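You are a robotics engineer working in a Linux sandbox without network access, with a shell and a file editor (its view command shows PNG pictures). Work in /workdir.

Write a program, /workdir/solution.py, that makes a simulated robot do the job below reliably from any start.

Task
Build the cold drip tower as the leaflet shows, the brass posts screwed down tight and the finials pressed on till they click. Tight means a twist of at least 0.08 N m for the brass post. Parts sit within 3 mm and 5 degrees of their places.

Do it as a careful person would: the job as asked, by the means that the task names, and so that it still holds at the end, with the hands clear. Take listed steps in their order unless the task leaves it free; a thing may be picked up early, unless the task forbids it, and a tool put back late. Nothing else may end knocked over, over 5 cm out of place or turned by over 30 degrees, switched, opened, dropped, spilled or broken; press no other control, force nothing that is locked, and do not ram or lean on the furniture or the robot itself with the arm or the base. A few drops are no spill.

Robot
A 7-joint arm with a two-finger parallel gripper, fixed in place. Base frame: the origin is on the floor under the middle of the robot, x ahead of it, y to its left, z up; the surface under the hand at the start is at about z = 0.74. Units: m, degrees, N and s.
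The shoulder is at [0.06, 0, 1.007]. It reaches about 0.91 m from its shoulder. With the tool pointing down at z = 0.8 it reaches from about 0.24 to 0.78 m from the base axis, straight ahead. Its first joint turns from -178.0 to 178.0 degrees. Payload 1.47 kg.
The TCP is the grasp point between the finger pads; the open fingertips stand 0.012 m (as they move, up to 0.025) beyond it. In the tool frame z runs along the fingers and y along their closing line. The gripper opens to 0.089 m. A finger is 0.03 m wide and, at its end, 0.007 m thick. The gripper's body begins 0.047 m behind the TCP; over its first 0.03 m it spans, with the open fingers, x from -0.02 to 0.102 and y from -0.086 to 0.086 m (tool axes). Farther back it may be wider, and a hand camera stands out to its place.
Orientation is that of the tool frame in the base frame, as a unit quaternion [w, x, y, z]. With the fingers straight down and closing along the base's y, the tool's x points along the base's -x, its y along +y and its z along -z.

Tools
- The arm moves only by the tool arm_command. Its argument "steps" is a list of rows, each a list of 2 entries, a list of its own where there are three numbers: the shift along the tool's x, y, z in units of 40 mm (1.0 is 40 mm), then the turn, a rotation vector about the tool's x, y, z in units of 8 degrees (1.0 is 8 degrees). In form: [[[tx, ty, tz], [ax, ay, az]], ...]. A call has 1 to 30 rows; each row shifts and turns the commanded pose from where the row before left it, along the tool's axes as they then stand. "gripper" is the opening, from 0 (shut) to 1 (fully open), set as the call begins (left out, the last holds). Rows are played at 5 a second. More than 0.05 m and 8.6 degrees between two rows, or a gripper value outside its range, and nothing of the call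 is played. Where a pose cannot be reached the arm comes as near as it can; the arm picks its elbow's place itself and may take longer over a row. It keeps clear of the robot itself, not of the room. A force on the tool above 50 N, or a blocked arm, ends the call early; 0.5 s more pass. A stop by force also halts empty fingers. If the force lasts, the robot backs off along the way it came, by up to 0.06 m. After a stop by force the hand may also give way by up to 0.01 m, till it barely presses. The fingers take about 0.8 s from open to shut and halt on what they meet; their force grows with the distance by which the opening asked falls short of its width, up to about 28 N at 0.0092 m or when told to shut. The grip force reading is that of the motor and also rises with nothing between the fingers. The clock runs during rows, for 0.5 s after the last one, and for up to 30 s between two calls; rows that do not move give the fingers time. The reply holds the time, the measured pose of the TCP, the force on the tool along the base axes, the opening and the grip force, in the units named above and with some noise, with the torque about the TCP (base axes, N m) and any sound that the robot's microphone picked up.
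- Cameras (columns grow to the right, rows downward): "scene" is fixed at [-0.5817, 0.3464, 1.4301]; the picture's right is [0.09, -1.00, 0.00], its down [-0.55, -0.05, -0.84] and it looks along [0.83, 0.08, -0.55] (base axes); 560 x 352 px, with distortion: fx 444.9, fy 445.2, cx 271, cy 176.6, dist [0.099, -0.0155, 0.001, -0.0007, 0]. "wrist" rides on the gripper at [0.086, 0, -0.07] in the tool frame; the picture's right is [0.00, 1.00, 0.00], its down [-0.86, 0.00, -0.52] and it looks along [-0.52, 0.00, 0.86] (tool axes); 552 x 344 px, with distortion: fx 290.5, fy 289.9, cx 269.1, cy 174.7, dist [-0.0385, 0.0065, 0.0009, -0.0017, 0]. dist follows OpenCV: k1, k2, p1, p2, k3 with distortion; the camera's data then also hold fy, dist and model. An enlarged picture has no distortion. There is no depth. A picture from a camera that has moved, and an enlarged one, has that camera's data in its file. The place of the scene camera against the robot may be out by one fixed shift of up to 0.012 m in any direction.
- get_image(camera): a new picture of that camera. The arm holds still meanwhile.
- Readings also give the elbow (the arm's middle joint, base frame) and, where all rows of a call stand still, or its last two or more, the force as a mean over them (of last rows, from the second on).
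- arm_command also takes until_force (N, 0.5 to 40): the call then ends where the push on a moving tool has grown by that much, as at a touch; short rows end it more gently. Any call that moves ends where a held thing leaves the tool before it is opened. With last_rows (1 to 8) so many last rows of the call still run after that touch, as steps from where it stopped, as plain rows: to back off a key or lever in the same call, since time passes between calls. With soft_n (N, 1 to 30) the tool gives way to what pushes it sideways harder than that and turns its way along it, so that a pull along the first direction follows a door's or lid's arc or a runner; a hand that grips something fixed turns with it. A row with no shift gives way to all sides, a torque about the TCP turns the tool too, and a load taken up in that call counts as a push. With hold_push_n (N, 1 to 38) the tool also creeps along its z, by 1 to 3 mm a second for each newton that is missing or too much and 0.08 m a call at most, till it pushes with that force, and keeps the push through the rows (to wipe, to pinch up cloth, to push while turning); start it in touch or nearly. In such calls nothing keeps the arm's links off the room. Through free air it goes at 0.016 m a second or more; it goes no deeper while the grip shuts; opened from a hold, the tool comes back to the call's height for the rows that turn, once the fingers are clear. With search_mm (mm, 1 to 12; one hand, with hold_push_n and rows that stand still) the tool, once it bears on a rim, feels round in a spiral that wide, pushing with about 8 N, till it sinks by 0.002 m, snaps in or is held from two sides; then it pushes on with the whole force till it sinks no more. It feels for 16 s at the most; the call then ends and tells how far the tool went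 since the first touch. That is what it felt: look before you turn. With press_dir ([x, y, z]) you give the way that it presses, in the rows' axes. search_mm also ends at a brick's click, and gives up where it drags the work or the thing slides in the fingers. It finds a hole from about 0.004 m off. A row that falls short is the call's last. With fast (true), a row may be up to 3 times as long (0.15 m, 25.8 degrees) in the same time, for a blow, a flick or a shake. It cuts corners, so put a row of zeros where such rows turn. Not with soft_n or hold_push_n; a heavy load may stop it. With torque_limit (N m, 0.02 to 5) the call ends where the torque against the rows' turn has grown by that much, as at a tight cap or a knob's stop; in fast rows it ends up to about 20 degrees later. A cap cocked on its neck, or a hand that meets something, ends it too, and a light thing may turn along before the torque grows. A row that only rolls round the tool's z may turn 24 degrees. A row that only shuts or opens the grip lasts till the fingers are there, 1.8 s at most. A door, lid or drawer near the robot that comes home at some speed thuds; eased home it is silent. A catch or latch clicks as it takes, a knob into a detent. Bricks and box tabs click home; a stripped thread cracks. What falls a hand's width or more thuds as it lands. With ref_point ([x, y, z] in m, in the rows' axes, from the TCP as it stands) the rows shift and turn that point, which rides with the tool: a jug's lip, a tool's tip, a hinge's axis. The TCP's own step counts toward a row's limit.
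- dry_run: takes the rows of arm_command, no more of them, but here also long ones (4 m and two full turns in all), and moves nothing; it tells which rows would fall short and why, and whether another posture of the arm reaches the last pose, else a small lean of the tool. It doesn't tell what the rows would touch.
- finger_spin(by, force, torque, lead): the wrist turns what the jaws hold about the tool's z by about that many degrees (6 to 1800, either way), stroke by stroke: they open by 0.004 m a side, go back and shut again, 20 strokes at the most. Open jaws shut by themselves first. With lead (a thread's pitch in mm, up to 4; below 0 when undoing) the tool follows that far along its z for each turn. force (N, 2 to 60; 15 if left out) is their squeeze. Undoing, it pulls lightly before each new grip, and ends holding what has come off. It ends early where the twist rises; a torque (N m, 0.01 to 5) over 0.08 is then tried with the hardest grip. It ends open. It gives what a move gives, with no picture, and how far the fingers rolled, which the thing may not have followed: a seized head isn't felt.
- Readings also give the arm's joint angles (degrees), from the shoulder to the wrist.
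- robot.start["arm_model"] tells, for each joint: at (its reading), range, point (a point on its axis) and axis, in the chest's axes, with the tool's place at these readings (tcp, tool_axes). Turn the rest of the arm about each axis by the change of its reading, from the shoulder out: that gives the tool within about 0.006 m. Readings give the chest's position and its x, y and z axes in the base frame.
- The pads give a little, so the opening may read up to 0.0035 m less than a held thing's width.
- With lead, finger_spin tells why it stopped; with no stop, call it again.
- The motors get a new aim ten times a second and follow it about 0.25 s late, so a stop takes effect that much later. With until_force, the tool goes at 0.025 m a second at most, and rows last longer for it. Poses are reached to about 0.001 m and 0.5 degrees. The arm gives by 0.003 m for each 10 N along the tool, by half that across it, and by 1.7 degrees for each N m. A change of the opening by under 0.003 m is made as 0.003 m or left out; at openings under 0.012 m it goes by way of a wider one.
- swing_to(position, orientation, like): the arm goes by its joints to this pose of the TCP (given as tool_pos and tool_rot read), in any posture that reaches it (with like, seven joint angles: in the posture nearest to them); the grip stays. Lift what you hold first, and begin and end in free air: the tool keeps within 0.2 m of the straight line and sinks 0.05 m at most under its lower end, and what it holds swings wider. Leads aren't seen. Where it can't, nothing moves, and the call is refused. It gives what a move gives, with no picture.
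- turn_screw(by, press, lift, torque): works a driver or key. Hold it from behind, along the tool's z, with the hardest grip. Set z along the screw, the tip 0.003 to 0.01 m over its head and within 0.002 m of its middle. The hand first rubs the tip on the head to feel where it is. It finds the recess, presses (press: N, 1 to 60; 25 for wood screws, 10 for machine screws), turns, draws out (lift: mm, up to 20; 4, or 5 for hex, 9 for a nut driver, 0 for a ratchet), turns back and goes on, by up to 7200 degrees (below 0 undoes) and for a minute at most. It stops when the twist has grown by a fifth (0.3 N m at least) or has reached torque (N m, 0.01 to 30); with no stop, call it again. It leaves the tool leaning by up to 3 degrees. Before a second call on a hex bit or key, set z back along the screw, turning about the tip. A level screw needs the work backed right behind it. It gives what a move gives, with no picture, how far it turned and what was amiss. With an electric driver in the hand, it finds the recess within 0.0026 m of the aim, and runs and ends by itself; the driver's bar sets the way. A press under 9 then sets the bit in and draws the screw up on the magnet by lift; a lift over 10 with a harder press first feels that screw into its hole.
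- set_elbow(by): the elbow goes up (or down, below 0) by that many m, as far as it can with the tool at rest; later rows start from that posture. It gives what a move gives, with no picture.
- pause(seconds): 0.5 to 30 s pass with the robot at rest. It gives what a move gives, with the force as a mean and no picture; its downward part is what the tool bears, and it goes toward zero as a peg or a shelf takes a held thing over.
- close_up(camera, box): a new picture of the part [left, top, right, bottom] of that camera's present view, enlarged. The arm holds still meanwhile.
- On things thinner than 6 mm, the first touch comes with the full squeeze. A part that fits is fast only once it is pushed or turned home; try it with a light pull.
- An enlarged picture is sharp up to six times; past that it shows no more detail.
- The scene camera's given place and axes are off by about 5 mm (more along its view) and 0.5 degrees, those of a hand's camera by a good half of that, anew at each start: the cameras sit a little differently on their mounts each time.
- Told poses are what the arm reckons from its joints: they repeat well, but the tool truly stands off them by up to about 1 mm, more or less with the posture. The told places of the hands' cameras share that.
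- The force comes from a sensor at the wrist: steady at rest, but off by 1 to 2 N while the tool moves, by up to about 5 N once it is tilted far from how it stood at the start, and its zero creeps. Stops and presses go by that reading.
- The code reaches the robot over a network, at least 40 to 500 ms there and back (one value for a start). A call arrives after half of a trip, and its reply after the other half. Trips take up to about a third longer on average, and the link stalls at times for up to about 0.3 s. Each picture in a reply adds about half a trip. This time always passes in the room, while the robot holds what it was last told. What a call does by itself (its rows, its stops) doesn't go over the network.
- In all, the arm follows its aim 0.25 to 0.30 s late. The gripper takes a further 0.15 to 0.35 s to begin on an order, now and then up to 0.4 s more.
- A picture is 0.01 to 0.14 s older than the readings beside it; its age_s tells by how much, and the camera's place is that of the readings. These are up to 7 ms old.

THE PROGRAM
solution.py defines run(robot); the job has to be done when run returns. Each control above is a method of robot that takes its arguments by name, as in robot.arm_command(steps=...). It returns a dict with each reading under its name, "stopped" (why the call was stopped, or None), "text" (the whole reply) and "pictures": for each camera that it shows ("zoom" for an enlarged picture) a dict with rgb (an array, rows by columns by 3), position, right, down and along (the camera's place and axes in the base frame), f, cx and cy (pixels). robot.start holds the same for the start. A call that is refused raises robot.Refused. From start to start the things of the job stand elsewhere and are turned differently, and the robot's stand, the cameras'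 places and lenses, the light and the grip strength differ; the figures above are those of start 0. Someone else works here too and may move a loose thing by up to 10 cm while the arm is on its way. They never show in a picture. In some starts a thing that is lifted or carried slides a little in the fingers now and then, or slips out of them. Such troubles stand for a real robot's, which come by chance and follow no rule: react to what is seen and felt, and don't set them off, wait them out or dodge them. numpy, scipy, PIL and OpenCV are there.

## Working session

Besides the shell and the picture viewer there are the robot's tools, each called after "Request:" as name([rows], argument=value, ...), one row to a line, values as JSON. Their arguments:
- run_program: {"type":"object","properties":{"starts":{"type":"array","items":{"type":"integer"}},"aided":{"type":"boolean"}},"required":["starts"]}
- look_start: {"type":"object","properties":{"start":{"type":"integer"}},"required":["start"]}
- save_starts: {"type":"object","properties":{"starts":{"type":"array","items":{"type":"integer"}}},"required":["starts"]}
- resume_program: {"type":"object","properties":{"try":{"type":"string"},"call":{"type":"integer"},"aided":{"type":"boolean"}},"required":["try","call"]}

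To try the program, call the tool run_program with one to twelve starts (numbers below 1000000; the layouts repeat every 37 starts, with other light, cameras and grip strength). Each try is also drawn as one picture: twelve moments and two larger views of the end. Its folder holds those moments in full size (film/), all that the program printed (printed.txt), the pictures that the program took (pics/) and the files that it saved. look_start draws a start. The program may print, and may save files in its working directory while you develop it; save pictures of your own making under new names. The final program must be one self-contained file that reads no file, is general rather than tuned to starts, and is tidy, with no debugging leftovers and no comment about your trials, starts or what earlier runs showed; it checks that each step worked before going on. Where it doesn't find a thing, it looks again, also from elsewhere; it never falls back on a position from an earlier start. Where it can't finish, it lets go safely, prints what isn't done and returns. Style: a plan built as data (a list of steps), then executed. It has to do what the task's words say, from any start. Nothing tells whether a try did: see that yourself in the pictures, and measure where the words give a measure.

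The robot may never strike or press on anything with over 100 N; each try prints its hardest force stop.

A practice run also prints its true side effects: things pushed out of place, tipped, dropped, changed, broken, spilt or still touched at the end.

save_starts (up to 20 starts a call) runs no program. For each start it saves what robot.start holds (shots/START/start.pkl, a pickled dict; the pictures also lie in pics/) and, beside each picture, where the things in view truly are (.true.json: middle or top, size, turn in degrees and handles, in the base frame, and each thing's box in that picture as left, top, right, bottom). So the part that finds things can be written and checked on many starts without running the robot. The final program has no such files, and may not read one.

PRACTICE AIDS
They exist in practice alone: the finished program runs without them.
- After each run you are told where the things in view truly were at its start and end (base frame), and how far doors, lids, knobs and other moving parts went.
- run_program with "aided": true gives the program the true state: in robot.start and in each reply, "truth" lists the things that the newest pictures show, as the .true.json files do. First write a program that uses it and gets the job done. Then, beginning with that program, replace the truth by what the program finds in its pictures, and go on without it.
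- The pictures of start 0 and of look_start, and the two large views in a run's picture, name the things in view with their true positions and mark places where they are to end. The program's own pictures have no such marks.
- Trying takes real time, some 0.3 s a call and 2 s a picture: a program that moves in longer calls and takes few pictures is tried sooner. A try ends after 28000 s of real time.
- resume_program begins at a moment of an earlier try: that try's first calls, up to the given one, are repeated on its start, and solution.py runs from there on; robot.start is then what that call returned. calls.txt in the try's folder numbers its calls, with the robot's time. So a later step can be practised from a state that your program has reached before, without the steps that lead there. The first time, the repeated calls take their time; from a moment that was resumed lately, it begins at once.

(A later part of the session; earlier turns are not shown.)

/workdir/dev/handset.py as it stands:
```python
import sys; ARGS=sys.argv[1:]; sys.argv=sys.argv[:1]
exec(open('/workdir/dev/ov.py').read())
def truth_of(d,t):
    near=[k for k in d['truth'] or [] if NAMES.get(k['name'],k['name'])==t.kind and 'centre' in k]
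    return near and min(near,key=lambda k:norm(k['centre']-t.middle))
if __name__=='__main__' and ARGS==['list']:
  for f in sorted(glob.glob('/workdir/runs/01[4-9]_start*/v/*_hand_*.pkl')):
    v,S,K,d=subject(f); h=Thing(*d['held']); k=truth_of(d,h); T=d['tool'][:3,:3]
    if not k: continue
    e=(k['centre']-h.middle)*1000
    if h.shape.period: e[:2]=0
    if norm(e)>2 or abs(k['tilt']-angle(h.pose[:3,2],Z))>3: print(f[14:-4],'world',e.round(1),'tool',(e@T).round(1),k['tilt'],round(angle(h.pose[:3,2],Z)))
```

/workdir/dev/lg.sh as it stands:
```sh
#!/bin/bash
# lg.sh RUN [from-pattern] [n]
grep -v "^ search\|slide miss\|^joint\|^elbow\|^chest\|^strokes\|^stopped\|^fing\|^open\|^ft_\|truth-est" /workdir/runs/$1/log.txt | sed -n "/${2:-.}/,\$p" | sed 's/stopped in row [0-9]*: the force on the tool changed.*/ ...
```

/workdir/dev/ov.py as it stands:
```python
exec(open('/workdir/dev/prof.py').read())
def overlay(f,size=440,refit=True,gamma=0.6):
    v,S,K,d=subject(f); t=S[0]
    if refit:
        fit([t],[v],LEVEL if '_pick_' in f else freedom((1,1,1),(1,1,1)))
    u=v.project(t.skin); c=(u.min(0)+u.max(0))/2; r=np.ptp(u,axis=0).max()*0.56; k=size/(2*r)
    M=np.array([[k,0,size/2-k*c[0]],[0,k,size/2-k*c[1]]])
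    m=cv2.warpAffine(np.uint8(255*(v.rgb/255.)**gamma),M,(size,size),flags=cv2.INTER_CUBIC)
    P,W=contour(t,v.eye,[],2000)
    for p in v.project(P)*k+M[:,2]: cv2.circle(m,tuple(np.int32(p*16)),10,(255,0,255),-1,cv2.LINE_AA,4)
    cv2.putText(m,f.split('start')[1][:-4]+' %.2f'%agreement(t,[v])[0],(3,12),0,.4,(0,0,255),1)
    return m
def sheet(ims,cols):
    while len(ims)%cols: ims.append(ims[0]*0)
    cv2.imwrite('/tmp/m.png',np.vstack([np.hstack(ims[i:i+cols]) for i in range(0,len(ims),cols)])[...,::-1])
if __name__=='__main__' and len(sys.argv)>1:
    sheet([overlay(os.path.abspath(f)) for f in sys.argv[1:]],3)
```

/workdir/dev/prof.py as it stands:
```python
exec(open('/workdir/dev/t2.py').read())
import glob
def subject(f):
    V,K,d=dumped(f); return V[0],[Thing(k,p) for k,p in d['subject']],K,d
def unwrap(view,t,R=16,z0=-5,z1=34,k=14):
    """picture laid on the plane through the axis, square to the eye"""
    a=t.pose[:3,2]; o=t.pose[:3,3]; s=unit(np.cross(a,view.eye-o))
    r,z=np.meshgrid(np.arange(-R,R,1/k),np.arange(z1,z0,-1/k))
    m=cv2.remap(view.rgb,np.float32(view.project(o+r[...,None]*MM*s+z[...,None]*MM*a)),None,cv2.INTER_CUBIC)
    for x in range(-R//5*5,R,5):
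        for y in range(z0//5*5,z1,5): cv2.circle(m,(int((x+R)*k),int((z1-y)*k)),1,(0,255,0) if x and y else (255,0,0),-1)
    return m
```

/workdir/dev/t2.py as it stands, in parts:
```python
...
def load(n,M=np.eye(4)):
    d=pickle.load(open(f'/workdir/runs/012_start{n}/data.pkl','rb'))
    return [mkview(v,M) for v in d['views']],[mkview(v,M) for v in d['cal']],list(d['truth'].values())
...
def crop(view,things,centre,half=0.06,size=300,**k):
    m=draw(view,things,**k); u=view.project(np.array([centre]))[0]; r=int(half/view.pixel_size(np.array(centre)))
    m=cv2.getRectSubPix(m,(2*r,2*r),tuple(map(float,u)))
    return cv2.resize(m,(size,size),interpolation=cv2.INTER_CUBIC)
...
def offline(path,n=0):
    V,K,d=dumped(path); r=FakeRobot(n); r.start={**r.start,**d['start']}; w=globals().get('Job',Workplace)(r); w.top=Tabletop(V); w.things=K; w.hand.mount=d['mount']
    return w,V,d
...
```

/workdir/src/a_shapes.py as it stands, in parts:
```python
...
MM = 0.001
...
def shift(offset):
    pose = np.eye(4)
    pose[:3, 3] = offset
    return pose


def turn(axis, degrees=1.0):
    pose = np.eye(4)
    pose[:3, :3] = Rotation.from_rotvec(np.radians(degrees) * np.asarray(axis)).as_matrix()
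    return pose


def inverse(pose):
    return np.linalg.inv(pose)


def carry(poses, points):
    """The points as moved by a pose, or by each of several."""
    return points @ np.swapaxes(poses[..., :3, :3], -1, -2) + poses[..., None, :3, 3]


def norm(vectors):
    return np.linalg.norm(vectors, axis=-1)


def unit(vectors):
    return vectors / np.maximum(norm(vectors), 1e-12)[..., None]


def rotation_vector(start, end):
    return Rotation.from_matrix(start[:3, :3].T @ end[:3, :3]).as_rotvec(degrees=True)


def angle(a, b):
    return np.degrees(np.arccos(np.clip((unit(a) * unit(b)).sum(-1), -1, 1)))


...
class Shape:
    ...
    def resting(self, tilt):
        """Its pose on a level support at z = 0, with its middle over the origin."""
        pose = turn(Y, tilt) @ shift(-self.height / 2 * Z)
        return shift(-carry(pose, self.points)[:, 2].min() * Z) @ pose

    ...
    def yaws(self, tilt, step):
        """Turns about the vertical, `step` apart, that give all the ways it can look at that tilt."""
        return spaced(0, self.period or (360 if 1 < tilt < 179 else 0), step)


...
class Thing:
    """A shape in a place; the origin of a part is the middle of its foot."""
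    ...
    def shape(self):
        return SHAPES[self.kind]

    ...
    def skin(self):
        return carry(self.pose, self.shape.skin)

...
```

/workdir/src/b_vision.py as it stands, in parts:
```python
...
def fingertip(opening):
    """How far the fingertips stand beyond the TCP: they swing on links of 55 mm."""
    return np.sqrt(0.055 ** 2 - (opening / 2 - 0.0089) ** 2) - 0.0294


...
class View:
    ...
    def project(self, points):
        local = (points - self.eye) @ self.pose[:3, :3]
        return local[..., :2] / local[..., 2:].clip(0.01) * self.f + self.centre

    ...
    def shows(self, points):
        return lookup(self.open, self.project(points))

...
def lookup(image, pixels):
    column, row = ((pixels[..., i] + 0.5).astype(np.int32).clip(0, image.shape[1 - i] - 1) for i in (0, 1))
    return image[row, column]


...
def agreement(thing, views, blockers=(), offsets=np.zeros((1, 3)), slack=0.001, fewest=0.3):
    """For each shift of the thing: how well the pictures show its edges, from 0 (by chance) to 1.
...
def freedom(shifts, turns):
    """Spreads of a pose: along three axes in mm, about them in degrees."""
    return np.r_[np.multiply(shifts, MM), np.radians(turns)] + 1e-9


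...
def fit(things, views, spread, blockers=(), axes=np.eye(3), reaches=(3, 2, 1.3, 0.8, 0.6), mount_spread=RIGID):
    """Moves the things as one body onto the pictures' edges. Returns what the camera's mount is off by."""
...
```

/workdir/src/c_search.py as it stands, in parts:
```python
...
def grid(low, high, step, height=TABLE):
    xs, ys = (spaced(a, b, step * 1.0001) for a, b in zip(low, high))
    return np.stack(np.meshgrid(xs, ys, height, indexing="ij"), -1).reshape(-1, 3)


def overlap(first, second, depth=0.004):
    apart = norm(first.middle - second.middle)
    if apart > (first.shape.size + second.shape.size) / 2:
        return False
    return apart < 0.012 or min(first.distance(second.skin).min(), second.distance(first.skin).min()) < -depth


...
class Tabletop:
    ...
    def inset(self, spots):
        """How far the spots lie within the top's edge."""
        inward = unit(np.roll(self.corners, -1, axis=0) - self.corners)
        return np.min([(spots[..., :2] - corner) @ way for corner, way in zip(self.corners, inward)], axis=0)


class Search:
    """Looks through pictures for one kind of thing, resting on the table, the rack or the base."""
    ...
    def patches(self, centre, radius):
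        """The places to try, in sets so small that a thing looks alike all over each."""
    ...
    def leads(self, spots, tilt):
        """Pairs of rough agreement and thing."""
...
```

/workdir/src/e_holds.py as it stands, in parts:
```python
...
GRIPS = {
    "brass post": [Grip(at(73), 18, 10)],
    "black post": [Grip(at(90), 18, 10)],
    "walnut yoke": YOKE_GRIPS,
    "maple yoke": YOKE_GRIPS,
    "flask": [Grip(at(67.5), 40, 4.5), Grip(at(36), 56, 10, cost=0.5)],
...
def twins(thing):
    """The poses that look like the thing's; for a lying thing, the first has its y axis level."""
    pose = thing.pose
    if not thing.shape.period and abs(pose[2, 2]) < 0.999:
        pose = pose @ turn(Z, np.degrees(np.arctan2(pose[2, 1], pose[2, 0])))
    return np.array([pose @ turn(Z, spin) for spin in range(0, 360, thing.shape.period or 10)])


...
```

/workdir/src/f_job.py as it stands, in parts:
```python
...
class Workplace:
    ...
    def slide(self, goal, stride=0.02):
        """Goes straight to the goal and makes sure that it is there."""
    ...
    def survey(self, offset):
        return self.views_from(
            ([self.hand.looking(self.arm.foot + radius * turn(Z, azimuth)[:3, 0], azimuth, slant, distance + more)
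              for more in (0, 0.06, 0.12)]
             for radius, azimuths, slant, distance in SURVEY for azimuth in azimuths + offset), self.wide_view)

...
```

```bash
cd /workdir && cat > dev/handtest.py <<'E'
import sys; A2=sys.argv[1:]; sys.argv=sys.argv[:1]
exec(open('/workdir/dev/handset.py').read())
exec(open('/tmp/inf.py').read())
rng=np.random.default_rng(int(A2[0]) if A2 else 0)
cases=[]
for f in sorted(glob.glob('/workdir/runs/01[4-9]_start*/v/*_hand_*.pkl')):
    if A2[1:] and not any(a in f for a in A2[1:]): continue
    v,S,K,d=subject(f); h=Thing(*d['held']); k=truth_of(d,h)
    if not k: continue
    e=k['centre']-h.middle
    if h.shape.period: e[:2]=0
    if norm(e)>0.03: e=e*0; k=dict(k,tilt=angle(h.pose[:3,2],Z))
    cases.append((f,v,h,d['tool'],h.middle+e,k['tilt']))
t0=time.time(); bad=Counter(); n=Counter(); errs={}
for f,v,h,tool,mid,tilt in cases:
    w=GRIPS[h.kind][0].width*MM; pads=tool@shift((fingertip(w)-0.008)*Z)
    for mode in ('real','synth'):
        p=h
        if mode=='synth':
            p=Thing(h.kind,shift(mid-h.middle)@h.pose)
            s=-Z*rng.uniform(0,0.016 if 'post' in h.kind or 'cyl' in h.kind else 0.006); s-=tool[:3,1]*(s@tool[:3,1])
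            p=Thing(h.kind,shift(-s)@pads@turn(Y,rng.normal()*5)@inverse(pads)@p.pose)
        got,val,info=in_fingers(p,tool,w,v)
        e=(got.middle-mid)*1000; 
        if h.shape.period: e=e*(abs(e)>3)*[1,1,0]+e*[0,0,1]
        te=abs(angle(got.pose[:3,2],Z)-tilt); n[mode]+=1; errs.setdefault(h.kind,[]).append(np.r_[e@tool[:3,:3],te,val])
        if norm(e)>2 or te>3.5 or val<0.3: bad[mode]+=1; print(mode,f[14:-4],(e@tool[:3,:3]).round(1),round(te,1),round(val,2),info)
print(bad,n,'s/case',(time.time()-t0)/sum(n.values()))
for k,e in errs.items(): print(k,len(e),'median',np.median(e,0).round(2),'mad',np.median(abs(e-np.median(e,0)),0).round(2))
E
cat > /tmp/inf.py <<'E'
def in_fingers(held, tool, width, view):
    pads = tool @ shift((fingertip(width) - 0.008) * Z)
    slides = grid((-0.02, -0.02), (0.02, 0.02), 0.0015, 0) @ tool[:3, [0, 2, 1]].T
    def unlikely(slide, swing):
        return 3 * norm(slide) + 6 * slide[..., 2].clip(0) + 0.003 * abs(swing)
    rough = []
    for swing in range(-32, 33, 4):
        trial = Thing(held.kind, pads @ turn(Y, swing) @ inverse(pads) @ held.pose)
        values = agreement(trial, [view], (), slides, 0.001) - unlikely(slides, swing)
        for _ in range(2):
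            best = values.argmax()
            rough.append((values[best], Thing(held.kind, shift(slides[best]) @ trial.pose)))
            values[norm(slides - slides[best]) < 0.004] = -1
    rough.sort(key=lambda match: -match[0])
    trials = [copy(held), *(trial for _, trial in rough[:8])]
    values, raw = [], []
    for trial in trials:
        fit([trial], [view], freedom((1.5, 0.4, 1.5), (1, 3, 1)), axes=tool[:3, :3], reaches=(2, 1.4, 1, 0.7, 0.5, 0.4))
        moved = trial.pose @ inverse(held.pose)
        raw.append(agreement(trial, [view], slack=0.0004)[0])
        values.append(raw[-1] - unlikely(carry(moved, pads[None, :3, 3])[0] - pads[:3, 3], norm(rotation_vector(trial.pose, held.pose))))
    best = int(np.argmax(values))
    return trials[best], raw[best], (best, np.round(values[0], 2), np.round(values[best], 2))
E
(python3 dev/handtest.py 0 015_start{0,3,5} 014_start0 > /tmp/o1 &  python3 dev/handtest.py 0 015_start{6,7,11} 014_start3 > /tmp/o2; wait); cat /tmp/o1 /tmp/o2 | sed 's/np.float64//g; s/  */ /g'
```

```text
real 014_start0/v/002_hand_brasspost [-3. 0.1 2.5] 1.7 0.71 (2, (0.68), (0.69))
synth 014_start0/v/014_hand_brasspost [-2.7 -0.3 2.3] 1.7 0.69 (1, (0.3), (0.64))
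real 014_start0/v/033_hand_sieve [-2. 0.3 1.7] 1.6 0.81 (4, (0.72), (0.8))
synth 014_start0/v/033_hand_sieve [-1.7 0.3 1.4] 1.6 0.81 (3, (0.23), (0.79))
synth 014_start0/v/037_hand_spreader [-3.2 0.1 3.6] 1.9 0.87 (5, (0.56), (0.84))
synth 014_start0/v/041_hand_blackpost [ 1.2 0. -2.4] 0.6 0.71 (1, (0.41), (0.67))
synth 014_start0/v/045_hand_blackpost [-1.6 -0.4 1.3] 0.7 0.81 (1, (0.5), (0.78))
synth 014_start0/v/061_hand_finial [-1.5 0. 2.6] 0.7 0.75 (6, (0.17), (0.74))
real 014_start0/v/070_hand_finial [ 2.1 0. -4.5] 4.9 0.75 (8, (0.62), (0.72))
synth 014_start0/v/070_hand_finial [ 0.1 0. -2.2] 6.0 0.78 (7, (0.4), (0.74))
real 014_start0/v/072_hand_finial [15.6 -0.1 8.2] 3.4 0.37 (3, (0.01), (0.31))
synth 014_start0/v/072_hand_finial [15.7 -0.1 9.1] 2.3 0.36 (5, (0.02), (0.29))
real 014_start0/v/074_hand_finial [ 0.2 -0.2 -4. ] 3.6 0.33 (2, (0.06), (0.3))
synth 014_start0/v/074_hand_finial [-0.3 -0.2 -3. ] 7.6 0.36 (2, (0.2), (0.34))
real 014_start0/v/076_hand_finial [18.7 0. 2.4] 3.2 0.36 (1, (-0.05), (0.3))
synth 014_start0/v/076_hand_finial [16. 0.1 8.2] 0.3 0.3 (1, (-0.02), (0.21))
real 014_start0/v/078_hand_finial [18.9 0. -2. ] 4.6 0.38 (1, (-0.17), (0.3))
synth 014_start0/v/078_hand_finial [14.4 -0. 6.4] 7.2 0.33 (2, (0.02), (0.24))
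synth 015_start0/v/002_hand_brasspost [ 1.9 0.5 -2.9] 0.6 0.53 (3, (0.42), (0.52))
synth 015_start0/v/008_hand_brasspost [-6.7 0. 5.5] 5.9 0.73 (3, (0.37), (0.68))
synth 015_start0/v/014_hand_brasspost [-10.8 -0.1 9.3] 7.9 0.75 (6, (0.43), (0.69))
synth 015_start0/v/038_hand_spreader [-2.3 -0.1 3.9] 1.6 0.87 (1, (0.56), (0.84))
synth 015_start0/v/042_hand_blackpost [-6.5 -0. 9.1] 2.5 0.72 (1, (0.61), (0.67))
synth 015_start0/v/050_hand_blackpost [ 2. 0.5 -2.3] 1.1 0.63 (2, (0.21), (0.6))
synth 015_start0/v/052_hand_blackpost [ 2. 0.1 -2. ] 0.1 0.62 (1, (0.31), (0.57))
real 015_start0/v/061_hand_finial [-1.6 -0.7 2. ] 0.1 0.73 (5, (0.7), (0.71))
synth 015_start0/v/066_hand_finial [-1.7 0.2 2.5] 1.0 0.79 (3, (0.16), (0.77))
real 015_start0/v/072_hand_finial [-1.2 -0.3 2.1] 1.1 0.77 (2, (0.74), (0.75))
synth 015_start3/v/002_hand_brasspost [-7.8 0.1 4. ] 7.7 0.58 (6, (0.17), (0.51))
synth 015_start3/v/008_hand_brasspost [-8.8 -0.1 7.1] 7.2 0.67 (4, (0.1), (0.6))
synth 015_start3/v/014_hand_brasspost [ 1.3 -0. -3.7] 0.4 0.68 (1, (0.58), (0.65))
real 015_start3/v/033_hand_sieve [-1.8 -0.1 1. ] 1.6 0.8 (4, (0.7), (0.79))
synth 015_start3/v/033_hand_sieve [-1.9 -0. 1.1] 1.7 0.81 (3, (0.35), (0.76))
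synth 015_start3/v/037_hand_spreader [-3.4 0.1 3.5] 2.6 0.83 (2, (0.33), (0.78))
real 015_start3/v/041_hand_blackpost [-3.1 0.2 2.2] 1.6 0.74 (1, (0.7), (0.72))
synth 015_start3/v/041_hand_blackpost [ 0.7 0.2 -5.3] 1.5 0.69 (2, (0.42), (0.64))
synth 015_start3/v/049_hand_blackpost [-3. 0.2 1.8] 1.8 0.81 (6, (0.49), (0.75))
real 015_start3/v/057_hand_finial [-0.6 0.2 0.8] 5.8 0.86 (1, (0.79), (0.83))
synth 015_start3/v/057_hand_finial [-1.7 0.1 2.3] 5.2 0.83 (4, (0.36), (0.81))
real 015_start3/v/069_hand_finial [-7.3 0. 7.8] 12.5 0.62 (2, (0.38), (0.56))
real 015_start3/v/070_hand_finial [-9.1 0.1 9.6] 11.6 0.73 (7, (0.42), (0.68))
real 015_start3/v/072_hand_finial [-8.3 0.5 8.4] 14.3 0.73 (0, (0.72), (0.72))
real 015_start3/v/074_hand_finial [ 3. 1. -4.4] 2.7 0.86 (2, (0.68), (0.84))
synth 015_start3/v/074_hand_finial [-1. 0.1 1.2] 5.0 0.82 (2, (0.76), (0.8))
synth 015_start3/v/076_hand_finial [ 0.9 0.1 -2.3] 3.1 0.84 (6, (0.71), (0.82))
real 015_start3/v/078_hand_finial [ 4.7 1.1 -4.5] 1.1 0.66 (0, (0.66), (0.66))
synth 015_start3/v/078_hand_finial [ 2.9 0.1 -2.5] 11.5 0.74 (5, (0.12), (0.71))
real 015_start5/v/002_hand_brasspost [-3.2 0.3 2.9] 1.0 0.69 (1, (0.24), (0.63))
synth 015_start5/v/002_hand_brasspost [-2.2 0.2 2.3] 1.3 0.71 (1, (0.41), (0.67))
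real 015_start5/v/003_hand_brasspost [-1.4 -0. 1.9] 1.0 0.75 (1, (0.23), (0.69))
synth 015_start5/v/003_hand_brasspost [-1.3 -0. 1.9] 1.1 0.73 (2, (0.17), (0.67))
synth 015_start5/v/012_hand_brasspost [-13.1 0. -15. ] 27.1 0.59 (1, (0.28), (0.48))
synth 015_start5/v/018_hand_brasspost [-5.6 -0.2 4.8] 3.0 0.61 (4, (0.23), (0.52))
Counter({'synth': 34, 'real': 19}) Counter({'real': 74, 'synth': 74}) s/case 0.1976573016192462
brass post 30 median [-0.57 0.1 0.36 0.57 0.71] mad [0.95 0.16 0.85 0.43 0.04]
flask 10 median [ 0.68 -0.31 -0.57 0.28 0.78] mad [0.21 0.21 0.21 0.1 0.01]
walnut yoke 8 median [-0. 0. 0.11 0.28 0.85] mad [0. 0. 0.47 0.13 0.01]
brew cylinder 8 median [-1.08 -0.01 -0.1 0.35 0.72] mad [0.16 0.19 0.53 0.08 0.01]
sieve 6 median [-1.78 -0.04 1.04 1.62 0.81] mad [0.16 0.2 0.29 0.06 0.01]
spreader 6 median [-1.66 0.12 2.54 1.34 0.87] mad [1.29 0.21 1.22 0.46 0.01]
black post 20 median [-0.16 0.11 -0.55 0.44 0.72] mad [1.01 0.11 0.9 0.21 0.06]
maple yoke 6 median [ 0. -0. -0.34 0.21 0.86] mad [0. 0. 0.29 0.06 0.01]
finial 46 median [-0.35 0.03 0.61 1.11 0.75] mad [0.84 0.11 1.46 0.99 0.04]
valve 2 median [ 0.8 0.34 -0.91 0.58 0.82] mad [0.1 0.04 0.11 0.08 0. ]
water cylinder 2 median [ 0.52 -0.02 -0.6 0.99 0.79] mad [0.13 0.13 0.1 0.64 0.03]
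lid 4 median [-0.26 -0.09 -0.34 0.65 0.81] mad [0.28 0.04 0.13 0.13 0. ]
synth 014_start3/v/002_hand_brasspost [ 1.9 0.2 -1.1] 0.0 0.7 (1, (0.37), (0.67))
synth 014_start3/v/014_hand_brasspost [-3.5 0.5 2. ] 1.3 0.71 (5, (0.3), (0.67))
real 014_start3/v/037_hand_spreader [-2.4 -0.7 2.8] 0.9 0.87 (1, (0.81), (0.86))
synth 014_start3/v/037_hand_spreader [-1.5 -0.1 1.6] 0.6 0.87 (7, (0.56), (0.83))
synth 014_start3/v/041_hand_blackpost [ 1.7 0. -2.4] 0.5 0.72 (1, (0.44), (0.68))
synth 014_start3/v/045_hand_blackpost [ 0.8 0.3 -4.7] 1.1 0.75 (1, (0.51), (0.73))
real 014_start3/v/057_hand_finial [-2.3 0.1 2.1] 6.2 0.77 (5, (0.72), (0.74))
synth 014_start3/v/057_hand_finial [-2.1 0.1 2.5] 1.3 0.74 (1, (0.53), (0.71))
real 014_start3/v/067_hand_finial [ 3.2 -0. -4.1] 11.1 0.7 (0, (0.7), (0.7))
synth 014_start3/v/067_hand_finial [ 0.6 0. -2.2] 0.6 0.82 (1, (0.46), (0.77))
real 014_start3/v/069_hand_finial [ 1.4 -0.1 -3.4] 0.6 0.7 (8, (0.65), (0.65))
synth 014_start3/v/071_hand_finial [-0.3 0.2 -1. ] 4.4 0.75 (0, (0.73), (0.73))
real 014_start3/v/073_hand_finial [ 0.8 0.4 -2.3] 0.5 0.77 (4, (0.62), (0.73))
synth 014_start3/v/073_hand_finial [ 1.2 0.2 -2.8] 0.2 0.77 (1, (0.51), (0.75))
real 014_start3/v/075_hand_finial [ 0.9 0. -2.6] 1.4 0.76 (6, (0.58), (0.72))
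synth 014_start3/v/075_hand_finial [ 0.7 0. -2.3] 0.7 0.76 (2, (0.59), (0.73))
real 014_start3/v/077_hand_finial [ 0.5 -0.1 -2.3] 0.4 0.76 (5, (0.63), (0.71))
synth 015_start11/v/008_hand_brasspost [ 3.2 -0. -2.9] 0.9 0.89 (1, (0.57), (0.87))
synth 015_start11/v/014_hand_brasspost [-2.8 -0.2 2.6] 2.8 0.63 (2, (0.18), (0.59))
synth 015_start11/v/024_hand_walnutyoke [-6.4 -0.1 4.1] 2.2 0.51 (8, (0.35), (0.46))
synth 015_start11/v/025_hand_walnutyoke [-4.9 0. 3. ] 3.0 0.6 (5, (0.26), (0.54))
synth 015_start6/v/002_hand_brasspost [-7.7 -0.2 9. ] 4.8 0.71 (5, (0.47), (0.61))
synth 015_start6/v/014_hand_brasspost [-9.9 0. 6. ] 2.7 0.61 (4, (0.42), (0.56))
real 015_start6/v/029_hand_brewcylinder [-4.2 0.5 2.2] 0.3 0.67 (2, (0.63), (0.66))
synth 015_start6/v/029_hand_brewcylinder [-3.4 0.1 0.9] 0.5 0.64 (1, (0.03), (0.58))
real 015_start6/v/033_hand_sieve [-2.6 -0. 1.8] 1.2 0.79 (2, (0.72), (0.78))
synth 015_start6/v/033_hand_sieve [-2.2 0.1 1.5] 1.6 0.8 (1, (0.23), (0.75))
synth 015_start6/v/037_hand_spreader [-2.5 0.2 1.5] 2.3 0.93 (4, (0.59), (0.92))
synth 015_start6/v/041_hand_blackpost [ 4.3 -0.1 -7.9] 1.7 0.68 (4, (0.54), (0.65))
real 015_start6/v/045_hand_blackpost [-2.2 0.3 1.5] 0.3 0.76 (1, (0.74), (0.75))
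real 015_start6/v/049_hand_blackpost [-2.6 0.2 1.3] 0.0 0.71 (1, (0.67), (0.69))
real 015_start6/v/053_hand_mapleyoke [-3.2 -0. 1.4] 1.4 0.8 (3, (0.38), (0.77))
synth 015_start6/v/055_hand_mapleyoke [-3.7 -0. 0.2] 1.9 0.82 (1, (0.13), (0.78))
synth 015_start6/v/064_hand_finial [ 1.3 -0.1 -2.2] 0.1 0.78 (6, (0.57), (0.76))
synth 015_start7/v/002_hand_brasspost [-2.3 0.5 1.8] 1.5 0.73 (1, (0.21), (0.7))
synth 015_start7/v/014_hand_brasspost [-5.5 0.4 5.8] 3.9 0.6 (6, (0.22), (0.54))
real 015_start7/v/032_hand_sieve [-3. 0.5 1.5] 1.8 0.73 (3, (0.65), (0.72))
synth 015_start7/v/032_hand_sieve [-2.5 0.6 1.1] 1.5 0.74 (3, (0.18), (0.7))
synth 015_start7/v/036_hand_spreader [-2.3 0.5 2. ] 2.0 0.89 (1, (0.6), (0.86))
real 015_start7/v/040_hand_blackpost [-3.4 0.3 2.1] 0.3 0.76 (2, (0.67), (0.75))
synth 015_start7/v/040_hand_blackpost [-4.3 0.2 2.8] 0.1 0.72 (1, (0.41), (0.65))
synth 015_start7/v/044_hand_blackpost [ 3.4 0.3 -4.5] 1.5 0.62 (7, (0.54), (0.58))
synth 015_start7/v/048_hand_blackpost [-6.8 0.2 6.8] 4.3 0.64 (4, (0.29), (0.56))
synth 015_start7/v/071_hand_valve [ 1.6 0.5 -1.4] 1.4 0.72 (6, (0.17), (0.67))
real 015_start7/v/079_hand_lid [-1.7 0.3 2.4] 2.0 0.57 (6, (0.47), (0.55))
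synth 015_start7/v/079_hand_lid [-2.2 0.2 2.8] 0.7 0.61 (2, (0.23), (0.59))
real 015_start7/v/081_hand_lid [-2.4 -0.1 2.8] 1.1 0.75 (4, (0.7), (0.73))
synth 015_start7/v/081_hand_lid [-1.8 0.1 2.1] 0.3 0.75 (1, (0.54), (0.71))
real 015_start7/v/087_hand_lid [-1. 0.3 1.9] 0.4 0.79 (0, (0.77), (0.77))
Counter({'synth': 32, 'real': 17}) Counter({'real': 80, 'synth': 80}) s/case 0.20250904858112334
brass post 24 median [-0.29 0.14 -0.08 0.63 0.71] mad [0.71 0.27 0.81 0.27 0.06]
flask 8 median [-0.16 0.39 -0.74 0.23 0.8 ] mad [0.24 0.17 0.51 0.12 0.04]
walnut yoke 24 median [-0. 0. 0.21 0.67 0.67] mad [0. 0. 0.72 0.27 0.05]
brew cylinder 6 median [-1.8 -0.02 0.64 0.3 0.68] mad [0.37 0.09 0.7 0.13 0.02]
sieve 6 median [-2.35 0.29 1.27 1.31 0.79] mad [0.41 0.21 0.34 0.33 0.01]
spreader 6 median [-1.96 0.3 1.57 1.11 0.89] mad [0.45 0.33 0.69 0.67 0.02]
black post 18 median [-0.6 0.24 -0.07 0.53 0.75] mad [1.28 0.07 1.22 0.34 0.04]
maple yoke 8 median [-0.01 -0. -0.08 0.8 0.82] mad [0.03 0. 0.48 0.22 0.01]
finial 32 median [ 0.09 0.07 -0.93 0.56 0.77] mad [0.6 0.12 1.04 0.33 0.03]
valve 4 median [ 0.07 0.56 -0.22 0.55 0.78] mad [0.76 0.1 0.11 0.3 0.02]
water cylinder 4 median [-0.09 0.31 -0.87 0.41 0.7 ] mad [0.2 0.19 0.12 0.16 0.02]
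lid 20 median [-0.62 0.34 0.48 0.95 0.79] mad [0.51 0.18 0.7 0.32 0.03]
```

```bash
cd /workdir && python3 - <<'E'
s=open('dev/handtest.py').read()
s=s.replace("cases.append((f,v,h,d['tool'],h.middle+e,k['tilt']))","""pk=[g for g in sorted(glob.glob(os.path.dirname(f)+'/*_pick_*.pkl')) if g<f][-1]; t0=pickle.load(open(pk,'rb'))['tool']
    if os.path.basename(sorted(g for g in glob.glob(os.path.dirname(f)+'/*.pkl') if g<f)[-1])[4:8]!='pick' and h.kind in('finial','lid'): continue
    cases.append((f,v,h,d['tool'],h.middle+e,k['tilt'],t0))""")
s=s.replace("for f,v,h,tool,mid,tilt in cases:\n    w=GRIPS[h.kind][0].width*MM; pads=tool@shift((fingertip(w)-0.008)*Z)","for f,v,h,tool,mid,tilt,taken in cases:\n    pads=tool.copy(); pads[:3,3]=min((t@g.frame for t in twins(h) for g in GRIPS[h.kind][:1]),key=lambda p:norm(p[:3,3]-tool[:3,3]))[:3,3]")
s=s.replace("in_fingers(p,tool,w,v)","in_fingers(p,tool,pads,taken,v)")
s=s.replace("p=Thing(h.kind,shift(-s)@pads@turn(Y,rng.normal()*5)@inverse(pads)@p.pose)","sw=pads@turn(Y,rng.normal()*5)@inverse(pads); p=Thing(h.kind,inverse(sw)@p.pose); p=Thing(h.kind,shift(-s)@p.pose)")
s=s.replace("s/case',(time.time()-t0)","s/case',(time.time()-T0)").replace("t0=time.time();","T0=time.time();")
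s=s.replace("if norm(e)>2 or te>3.5 or val<0.3","if norm(e[:2])>1.5 or abs(e[2])>3 or te>3 or val<0.3").replace("f[14:-4],(e@tool[:3,:3]).round(1)","f[14:-4],e.round(1)")
open('dev/handtest.py','w').write(s)
E
cat > /tmp/inf.py <<'E'
def in_fingers(held, tool, pads, taken, view):
    downs = np.linspace(-tool[2, :3], -taken[2, :3], 1 + int(angle(tool[2, :3], taken[2, :3]) / 20))
    downs = unit(downs * [1, 0, 1]) @ tool[:3, :3].T
    lengths = np.arange(0, 0.024, 0.0008)
    rough = []
    for swing, down in product(range(-32, 33, 2), downs):
        trial = Thing(held.kind, pads @ turn(Y, swing) @ inverse(pads) @ held.pose)
        costs = 4 * lengths + 0.006 * abs(swing) + 0.04
        values = agreement(trial, [view], (), np.outer(lengths, down), 0.001) - costs
        best = values.argmax()
        rough.append((values[best], costs[best], Thing(held.kind, shift(lengths[best] * down) @ trial.pose)))
    rough.sort(key=lambda match: -match[0])
    trials = [(0, 0, copy(held)), *rough[:8]]
    values, raw = [], []
    for _, cost, trial in trials:
        fit([trial], [view], SP, axes=tool[:3, :3], reaches=(1.5, 1, 0.7, 0.5))
        raw.append(agreement(trial, [view], slack=0.0005)[0])
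        values.append(raw[-1] - cost)
    best = int(np.argmax(values))
    return trials[best][2], raw[best], (best, np.round(values[0], 2), np.round(values[best], 2))
SP=freedom((0.2, 0.3, 0.2), (0.5, 0.8, 0.5))
E
cat > /tmp/ht.sh <<'E'
cd /workdir; (python3 dev/handtest.py 0 015_start{0,3,5,11} > /tmp/o1 &  python3 dev/handtest.py 0 015_start{6,7} 014_start{0,3} > /tmp/o2; wait); cat /tmp/o1 /tmp/o2 | sed 's/np.float64//g; s/  */ /g' | grep -v "${1:-median}"
E
bash /tmp/ht.sh
```

```text
synth 015_start0/v/022_hand_flask [1.2 1. 0.1] 1.0 0.72 (3, (0.35), (0.64))
real 015_start0/v/030_hand_brewcylinder [-0.2 0.3 -0.5] 3.8 0.67 (1, (0.46), (0.6))
real 015_start0/v/038_hand_spreader [0.5 1.5 0.7] 0.6 0.83 (1, (0.65), (0.78))
synth 015_start11/v/014_hand_brasspost [-1.8 0.1 -0.5] 2.5 0.56 (5, (0.13), (0.4))
synth 015_start3/v/002_hand_brasspost [-0.4 -0.4 4.7] 6.2 0.46 (5, (0.23), (0.34))
synth 015_start3/v/014_hand_brasspost [0.4 0.2 3.2] 0.6 0.64 (1, (0.58), (0.6))
synth 015_start3/v/045_hand_blackpost [-1.3 -1.2 2.4] 2.8 0.68 (1, (0.41), (0.58))
synth 015_start3/v/049_hand_blackpost [-1.4 -0.8 -0.9] 1.7 0.8 (8, (0.44), (0.64))
synth 015_start3/v/057_hand_finial [-0.4 0.6 1. ] 13.3 0.79 (7, (0.6), (0.69))
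real 015_start3/v/062_hand_finial [-0.8 1.4 0.6] 0.6 0.74 (0, (0.74), (0.74))
synth 015_start3/v/062_hand_finial [ 0.7 -1.5 -0.3] 2.0 0.77 (1, (-0.06), (0.71))
real 015_start3/v/074_hand_finial [ 0.9 -0.1 7.2] 5.8 0.79 (0, (0.79), (0.79))
synth 015_start3/v/087_hand_valve [0.8 0.2 1. ] 3.1 0.77 (4, (0.06), (0.72))
synth 015_start3/v/096_hand_lid [0.4 0.5 2. ] 4.4 0.74 (3, (0.5), (0.68))
synth 015_start5/v/032_hand_brewcylinder [ 1.7 -0.3 8.5] 4.3 0.57 (1, (0.37), (0.49))
Counter({'synth': 11, 'real': 4}) Counter({'real': 59, 'synth': 59}) s/case 0.12407690589710818
synth 014_start0/v/041_hand_blackpost [ 0.7 1. -0.5] 3.8 0.64 (6, (0.42), (0.53))
synth 014_start3/v/008_hand_brasspost [0.3 0.1 3.8] 1.9 0.67 (2, (0.42), (0.6))
synth 014_start3/v/029_hand_brewcylinder [-1.6 -1.3 0.4] 1.4 0.74 (1, (0.15), (0.6))
synth 014_start3/v/041_hand_blackpost [0.6 0.4 6.3] 2.2 0.66 (0, (0.66), (0.66))
synth 014_start3/v/045_hand_blackpost [-2.3 -1.8 3.7] 5.6 0.67 (6, (0.49), (0.6))
synth 014_start3/v/057_hand_finial [-0.2 -0.2 -0.3] 3.1 0.73 (4, (0.18), (0.67))
real 014_start3/v/067_hand_finial [ 4.1 -4. -2.4] 11.4 0.72 (0, (0.72), (0.72))
real 015_start6/v/029_hand_brewcylinder [-2.8 -0.2 -0. ] 0.6 0.58 (0, (0.58), (0.58))
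synth 015_start6/v/029_hand_brewcylinder [ 2.4 -0.6 4.5] 4.8 0.58 (3, (0.3), (0.5))
synth 015_start6/v/041_hand_blackpost [-1.3 0.2 3.1] 3.2 0.62 (5, (0.51), (0.56))
synth 015_start6/v/049_hand_blackpost [-2.1 0.2 3.2] 4.0 0.64 (2, (0.37), (0.55))
real 015_start6/v/055_hand_mapleyoke [ 0. 0. -13.9] 14.5 0.52 (1, (0.34), (0.37))
synth 015_start6/v/055_hand_mapleyoke [ 0. 0. -5.9] 7.2 0.52 (2, (0.16), (0.43))
real 015_start6/v/059_hand_finial [ 0.4 -0.3 -3. ] 0.6 0.75 (7, (0.63), (0.7))
synth 015_start6/v/064_hand_finial [0.7 0.9 1.3] 4.6 0.77 (6, (0.05), (0.71))
synth 015_start6/v/070_hand_finial [ 0.1 -0.5 0.7] 5.8 0.61 (0, (0.61), (0.61))
synth 015_start6/v/085_hand_lid [ 0.6 -0.3 2.6] 5.5 0.73 (1, (0.46), (0.67))
synth 015_start7/v/036_hand_spreader [-0. -0.3 0.4] 3.3 0.84 (3, (0.55), (0.75))
real 015_start7/v/044_hand_blackpost [-1.8 -0.2 -0. ] 0.9 0.68 (0, (0.68), (0.68))
synth 015_start7/v/044_hand_blackpost [ 0. -0.1 5.7] 0.1 0.51 (1, (0.36), (0.43))
synth 015_start7/v/056_hand_finial [0.3 0.3 2.1] 5.6 0.8 (0, (0.8), (0.8))
synth 015_start7/v/066_hand_finial [0. 0.3 0.7] 3.5 0.75 (5, (0.39), (0.63))
real 015_start7/v/091_hand_lid [-1.9 0.6 -3.1] 0.2 0.74 (4, (0.67), (0.69))
Counter({'synth': 17, 'real': 6}) Counter({'real': 68, 'synth': 68}) s/case 0.12507108029197245
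```

```bash
cd /workdir && grep -h "sighting" runs/01[45]*/log.txt | awk '{k=$2; v=$3; if ($3 ~ /[a-z]/) {k=$2$3; v=$4}; a[k]=a[k]" "v} END {for (k in a) print k, a[k]}' | sort; echo; dev/lg.sh 015_start5 "STEP put the sieve" 40 | cut -c1-150; grep -h "built" runs/015*/log.txt | awk '{k=$2; v=$3; if ($3 ~ /[a-z]/) {k=$2$3; v=$4}; a[k]=a[k]" "v} END {for (k in a) print k, a[k]}' | tr -d '[]' | sort | cut -c1-200
```

```text
blackpost  0.68 0.71 0.78 0.69 0.75 0.75 0.7 0.7 0.76 0.72 0.74 0.74 0.73 0.72 0.66 0.67 0.68 0.66
brasspost  0.68 0.8 0.76 0.74 0.75 0.74 0.66 0.8 0.75 0.75 0.78 0.76 0.67 0.79 0.77 0.76 0.75 0.73 0.82 0.8 0.81 0.68 0.62 0.67 0.65 0.8 0.76 0.73 0.78 0.74 0.66 0.62 0.77 0.75 0.76 0.77 0.76 0.75 0.74 0.74 0.68 0.63 0.62 0.65 0.79 0.79 0.73 0.74
brewcylinder  0.65 0.7 0.67 0.67 0.72 0.2 0.62 0.68
finial  0.75 0.72 0.57 0.57 0.69 0.81 0.56 0.64 0.65 0.81 0.58 0.77 0.78 0.52 0.75 0.76 0.73 0.73 0.7 0.73 0.66 0.65 0.7 0.6 0.81 0.64 0.72 0.68 0.65 0.71
flask  0.56 0.55 0.6 0.64 0.03 0.78 0.57 0.59 0.58
lid  0.77 0.81 0.74
mapleyoke  0.83 0.83 0.83 0.89 0.84 0.88
sieve  0.72 0.76 0.73 0.72 0.45 0.63 0.75
spreader  0.91 0.9 0.92 0.97 0.98 0.88
valve  0.07 0.16 0.06 -0.02 0.19 0.04 -0.01 0.72 0.7 0.72
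walnutyoke  0.83 0.64 0.83 0.6 0.6 0.64 0.59
watercylinder  0.71 0.76 0.69

STEP put the sieve t 771.8 real 786 calls 298
 way 1.35 to goal tilts [0, 0] 0.054
 confirm sieve 0.81 [1.1 1.15 0. ]
 gripped 0.0537 0.054 [0.3, 0.9, 0.0]
 HEARD thud arm_command
TROUBLE the sieve slipped out of the fingers
STEP put the sieve t 797.8 real 800 calls 309
 tower 0.47 [ 0.9 -0.29 0. ] [ 0. -0. -1.39]
 confirm spreader 0.98 [0.04 1.01 0. ]
 built brass post [0.78]
 built brass post [0.68]
 built flask [0.43]
 built walnut yoke [0.61]
 built brew cylinder [0.61]
 sighting sieve 0.45 [-0.34 -0.03 31.71] 0.3
 way 8.98 to goal tilts [45, 45] 0.054
 confirm sieve 0.09 [ 1.15 -0.38 -0. ]
TROUBLE the sieve isn't seen where it was
STEP put the sieve t 839.9 real 831 calls 334
 tower 0.47 [ 0.43 -0.6 0. ] [ 0. -0. 0.61]
 confirm spreader 0.0 [-0.14 -0.35 -0. ]
 confirm cup 0.54 [-0.3 0.55 -0. ]
 confirm water cylinder 0.84 [-0.41 0.56 0. ]
 confirm valve 0.91 [-0.33 0.57 0. ]
 confirm finial 0.77 [-0.3 0.8 -0.71]
 confirm finial 0.38 [-0.98 -0.29 -1.41]
 built brass post [0.6]
 built brass post [0.5]
 built walnut yoke [0.58]
 built brew cylinder [0.63]
 way 8.98 to goal tilts [45, 45] 0.054
 confirm sieve 0.1 [ 0.97 -0.44 -0. ]
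TROUBLE the sieve isn't seen where it was
STEP put the sieve t 908.9 real 891 calls 364
 tower 0.46 [0.51 0.4 0. ] [ 0. -0. -119.79]
 confirm cup 0.48 [-0.11 -0. -0. ]
 confirm water cylinder 0.84 [0.03 0.05 0. ]
 confirm valve 0.93 [-0.12 0.07 0. ]
 confirm finial 0.77 [ 0.15 0.08 -0.5 ]
 built brass post [0.6]
blackpost  0.77 0.65 0.57 0.77 0.79 0.71 0.73 0.85 0.69 0.84 0.78 0.73 0.73 0.9 0.76 0.69 0.79 0.69 0.73 0.68 0.57 0.76 0.79 0.73 0.72 0.85 0.67 0.83 0.79 0.73 0.73 0.91 0.77 0.69 0.71 0.76 0.78 0.72 
brasspost  0.82 0.59 0.88 0.7 0.76 0.82 0.77 0.88 0.68 0.75 0.83 0.78 0.9 0.76 0.71 0.84 0.76 0.87 0.7 0.76 0.83 0.77 0.89 0.68 0.77 0.84 0.76 0.89 0.75 0.74 0.69 0.9 0.73 0.61 0.79 0.7 0.78 0.81 0.67
brewcylinder  0.61 0.63 0.61 0.62 0.62 0.62
finial  0.73 0.77 0.71 0.66 0.7 0.76 0.75 0.64 0.81 0.71 0.66 0.75 0.71 0.65 0.7 0.75 0.76 0.66 0.81 0.7 0.74 0.69 0.68 0.69 0.57 0.6 0.58 0.59 0.57 0.58 0.63 0.59 0.59
flask  0.6 0.54 0.44 0.59 0.51 0.45 0.58 0.43 0.6 0.38
mapleyoke  0.72 0.7 0.69 0.75 0.71 0.7 0.77 0.73 0.64 0.71 0.68
sieve  0.38
spreader  0.52
walnutyoke  0.59 0.55 0.62 0.6 0.54 0.63 0.6 0.66 0.64 0.61 0.58 0.57 0.6 0.58 0.57 0.69 0.59 0.67
```

```bash
cd /workdir && cat > /tmp/a.py <<'E'
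import sys; sys.argv=sys.argv[:1]
exec(open('/workdir/dev/ov.py').read())
w,V,d=offline('013_start1/survey.pkl',1)
c=np.array([0.222,0.084,0.756]); K=w.things
V2=[v for v in V if v.shows(c[None]).any()]
best=[]
for yaw in range(0,360,20):
    t=Thing('valve',shift(c)@turn(Z,yaw)@turn(Y,71)@shift(-0.0245*Z))
    fit([t],V2,freedom((2,2,2),(5,5,5)),K,reaches=np.geomspace(4,.8,7)); best.append((agreement(t,V2,K)[0],yaw,t))
best.sort(key=lambda b:-b[0]); print([(round(b[0],2),b[1]) for b in best[:5]],len(V2)); t=best[0][2]; print(t.middle,t.skin[:,2].min(),angle(t.pose[:3,2],Z))
s=Search('valve',V,w.top,K)
print('masked',agreement(t,s.views,K,fewest=s.fewest),agreement(t,s.views,(),slack=s.slack,fewest=s.fewest),[overlap(t,k) for k in K if k.kind=='cup'])
print([ (lookup(s.masks[v],v.project(carry(t.pose,t.shape.core))/2)).tolist() for v in s.views if v.shows(t.skin).any()])
sheet([crop(v,[t],c,0.05,330,blockers=K) for v in s.views if v.shows(t.skin).any()],4)
E
python3 /tmp/a.py
```

```text
[(np.float64(0.58), 220), (np.float64(0.21), 200), (np.float64(0.17), 240), (np.float64(0.08), 260), (np.float64(0.07), 280)] 5
[0.2206 0.0852 0.7559] 0.7397026957545272 71.53138941863256
masked [0.594] [0.3663] [np.False_]
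[[1, 1, 1, 1, 1, 1, 1, 1, 1, 1, 1, 1, -1, 1, 1, 1, 1], [-1, 1, -1, -1, -1, 1, -1, 1, 1, -1, 1, 1, 1, -1, 1, -1, 1], [1, 1, 1, 1, 1, 1, 1, 1, 1, -1, 1, 1, 1, 1, 1, 1, 1], [1, 1, 1, 1, 1, 1, 1, 1, 1, -1, -1, 1, 1, 1, -1, 1, 1], [1, 0, 1, 1, 0, 1, 1, 1, 1, -1, 0, 1, 1, 1, -1, 1, 1]]
```

View /tmp/m.png

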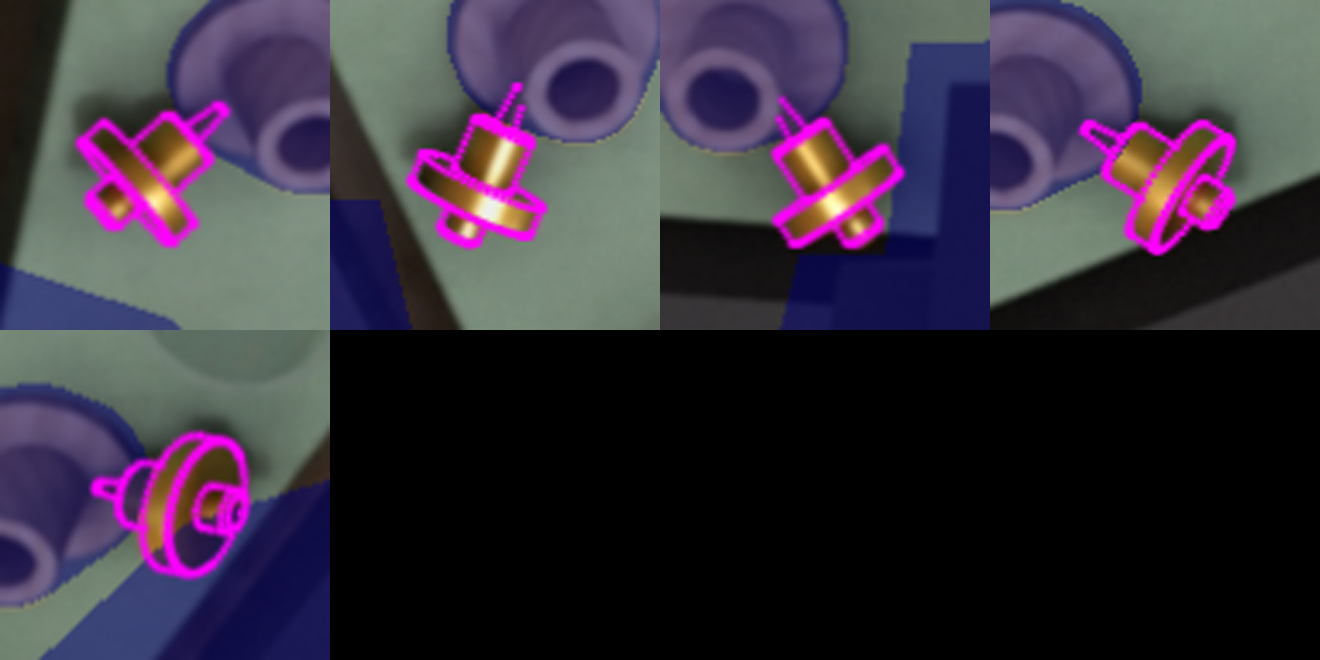

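```bash
cd /workdir && cat > /tmp/a.py <<'E'
import sys; sys.argv=sys.argv[:1]
exec(open('/workdir/dev/ov.py').read())
w,V,d=offline('013_start1/survey.pkl',1)
c=np.array([0.2206,0.0852,0.7559]); K=w.things
true=(turn(Z,220)@turn(Y,71))[:3,2]
s=Search('valve',V,w.top,K); sh=s.shape
views=[v for v in s.views if v.shows(c[None]).any()]
spots=grid(c[:2]-0.02,c[:2]+0.02,1.5*s.slack)
for n,sc in((17,0.65),(60,0.85),(60,1.0)):
  probes=(1-sc)*sh.skin.mean(0)+sc*sh.skin[np.int32(np.arange(n)*0.618%1*len(sh.skin))]
  R=[]
  for tilt in range(12,180,12):
    for yaw in sh.yaws(tilt,9):
        pose=turn(Z,yaw)@sh.resting(tilt)
        f=np.array([lookup(s.masks[v],v.project(spots[:,None]+carry(pose,probes))/2) for v in views]); like,un=((f==k).sum((0,2)) for k in(1,-1)); share=like/(like+un+1e-9)
        e=agreement(Thing('valve',shift(spots.mean(0))@pose),views,(),spots-spots.mean(0),s.slack,s.fewest)
        R.append((tilt,yaw,angle(pose[:3,2],true),e.max(),share.max(),(e+share).max(),(e+2*share).max()))
  R=np.array(R)
  for k in(3,4,5,6): print(n,sc,k,[(int(r[2]),round(r[k],2)) for r in R[np.argsort(-R[:,k])[:9]].tolist()])
E
python3 /tmp/a.py
```

```text
17 0.65 3 [(1, 0.38), (100, 0.35), (101, 0.35), (105, 0.35), (99, 0.34), (103, 0.34), (96, 0.34), (9, 0.34), (97, 0.34)]
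17 0.65 4 [(153, 1.0), (129, 1.0), (118, 1.0), (119, 1.0), (120, 1.0), (117, 1.0), (153, 1.0), (138, 1.0), (120, 1.0)]
17 0.65 5 [(100, 1.24), (1, 1.23), (99, 1.23), (98, 1.23), (93, 1.22), (90, 1.21), (78, 1.2), (86, 1.19), (9, 1.19)]
17 0.65 6 [(100, 2.16), (153, 2.14), (9, 2.14), (78, 2.14), (99, 2.13), (153, 2.12), (98, 2.12), (93, 2.11), (90, 2.1)]
60 0.85 3 [(1, 0.38), (100, 0.35), (101, 0.35), (105, 0.35), (99, 0.34), (103, 0.34), (96, 0.34), (9, 0.34), (97, 0.34)]
60 0.85 4 [(1, 0.8), (9, 0.79), (11, 0.78), (15, 0.77), (13, 0.77), (16, 0.77), (8, 0.76), (15, 0.76), (13, 0.76)]
60 0.85 5 [(1, 1.18), (9, 1.13), (11, 1.08), (8, 1.06), (103, 1.05), (93, 1.05), (112, 1.05), (15, 1.04), (104, 1.04)]
60 0.85 6 [(1, 1.98), (9, 1.93), (11, 1.86), (8, 1.82), (15, 1.82), (93, 1.81), (13, 1.79), (103, 1.78), (112, 1.78)]
60 1.0 3 [(1, 0.38), (100, 0.35), (101, 0.35), (105, 0.35), (99, 0.34), (103, 0.34), (96, 0.34), (9, 0.34), (97, 0.34)]
60 1.0 4 [(120, 0.68), (8, 0.67), (135, 0.67), (116, 0.67), (129, 0.67), (9, 0.67), (121, 0.67), (122, 0.67), (115, 0.66)]
60 1.0 5 [(1, 1.03), (9, 1.0), (8, 0.94), (11, 0.94), (104, 0.93), (97, 0.93), (110, 0.93), (15, 0.93), (98, 0.93)]
60 1.0 6 [(1, 1.68), (9, 1.67), (8, 1.59), (13, 1.58), (15, 1.58), (11, 1.57), (114, 1.55), (96, 1.55), (110, 1.55)]
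```

```bash
cd /workdir && cat > /tmp/a.py <<'E'
import sys; sys.argv=sys.argv[:1]
exec(open('/workdir/dev/ov.py').read())
w,V,d=offline('013_start1/survey.pkl',1)
c=np.array([0.2206,0.0852,0.7559]); K=w.things
true=(turn(Z,220)@turn(Y,71))[:3,2]
s=Search('valve',V,w.top,K); t0=time.time()
L=[l for sp in s.patches(w.arm.foot,0.95) for tilt in range(12,180,12) for l in s.leads(sp,tilt)]
L.sort(key=lambda l:-l[0]); print(len(L),time.time()-t0)
for v,t in L[:12]: print(round(v,2),t.middle,round(angle(t.pose[:3,2],true)))
print([(i,round(v,2),round(angle(t.pose[:3,2],true))) for i,(v,t) in enumerate(L) if norm(t.middle-c)<0.02][:12])
print(w.top.corners,w.top.inset(c))
E
python3 /tmp/a.py
```

```text
3482 164.04380917549133
0.46 [ 0.4691 -0.4642  0.7642] 118
0.46 [ 0.4691 -0.4642  0.7642] 122
0.44 [ 0.4691 -0.4642  0.7642] 125
0.44 [ 0.4691 -0.4642  0.7642] 128
0.43 [ 0.4691 -0.4642  0.7642] 115
0.43 [ 0.4691 -0.4642  0.7642] 130
0.42 [ 0.4655 -0.4679  0.7625] 136
0.42 [ 0.4728 -0.4679  0.7649] 120
0.42 [ 0.4728 -0.4679  0.7649] 120
0.42 [ 0.4655 -0.4679  0.7625] 131
0.42 [ 0.4655 -0.4642  0.7649] 100
0.42 [ 0.4655 -0.4642  0.7649] 98
[(97, np.float64(0.37), 1), (181, np.float64(0.35), 100), (228, np.float64(0.34), 99), (236, np.float64(0.34), 102), (255, np.float64(0.34), 98), (256, np.float64(0.34), 102), (261, np.float64(0.34), 100), (265, np.float64(0.34), 97), (266, np.float64(0.34), 107), (268, np.float64(0.34), 100), (286, np.float64(0.33), 105), (289, np.float64(0.33), 110)]
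[[ 0.195 -0.615]
 [ 0.905 -0.615]
 [ 0.905  0.635]
 [ 0.195  0.635]] 0.025599858140945425
```

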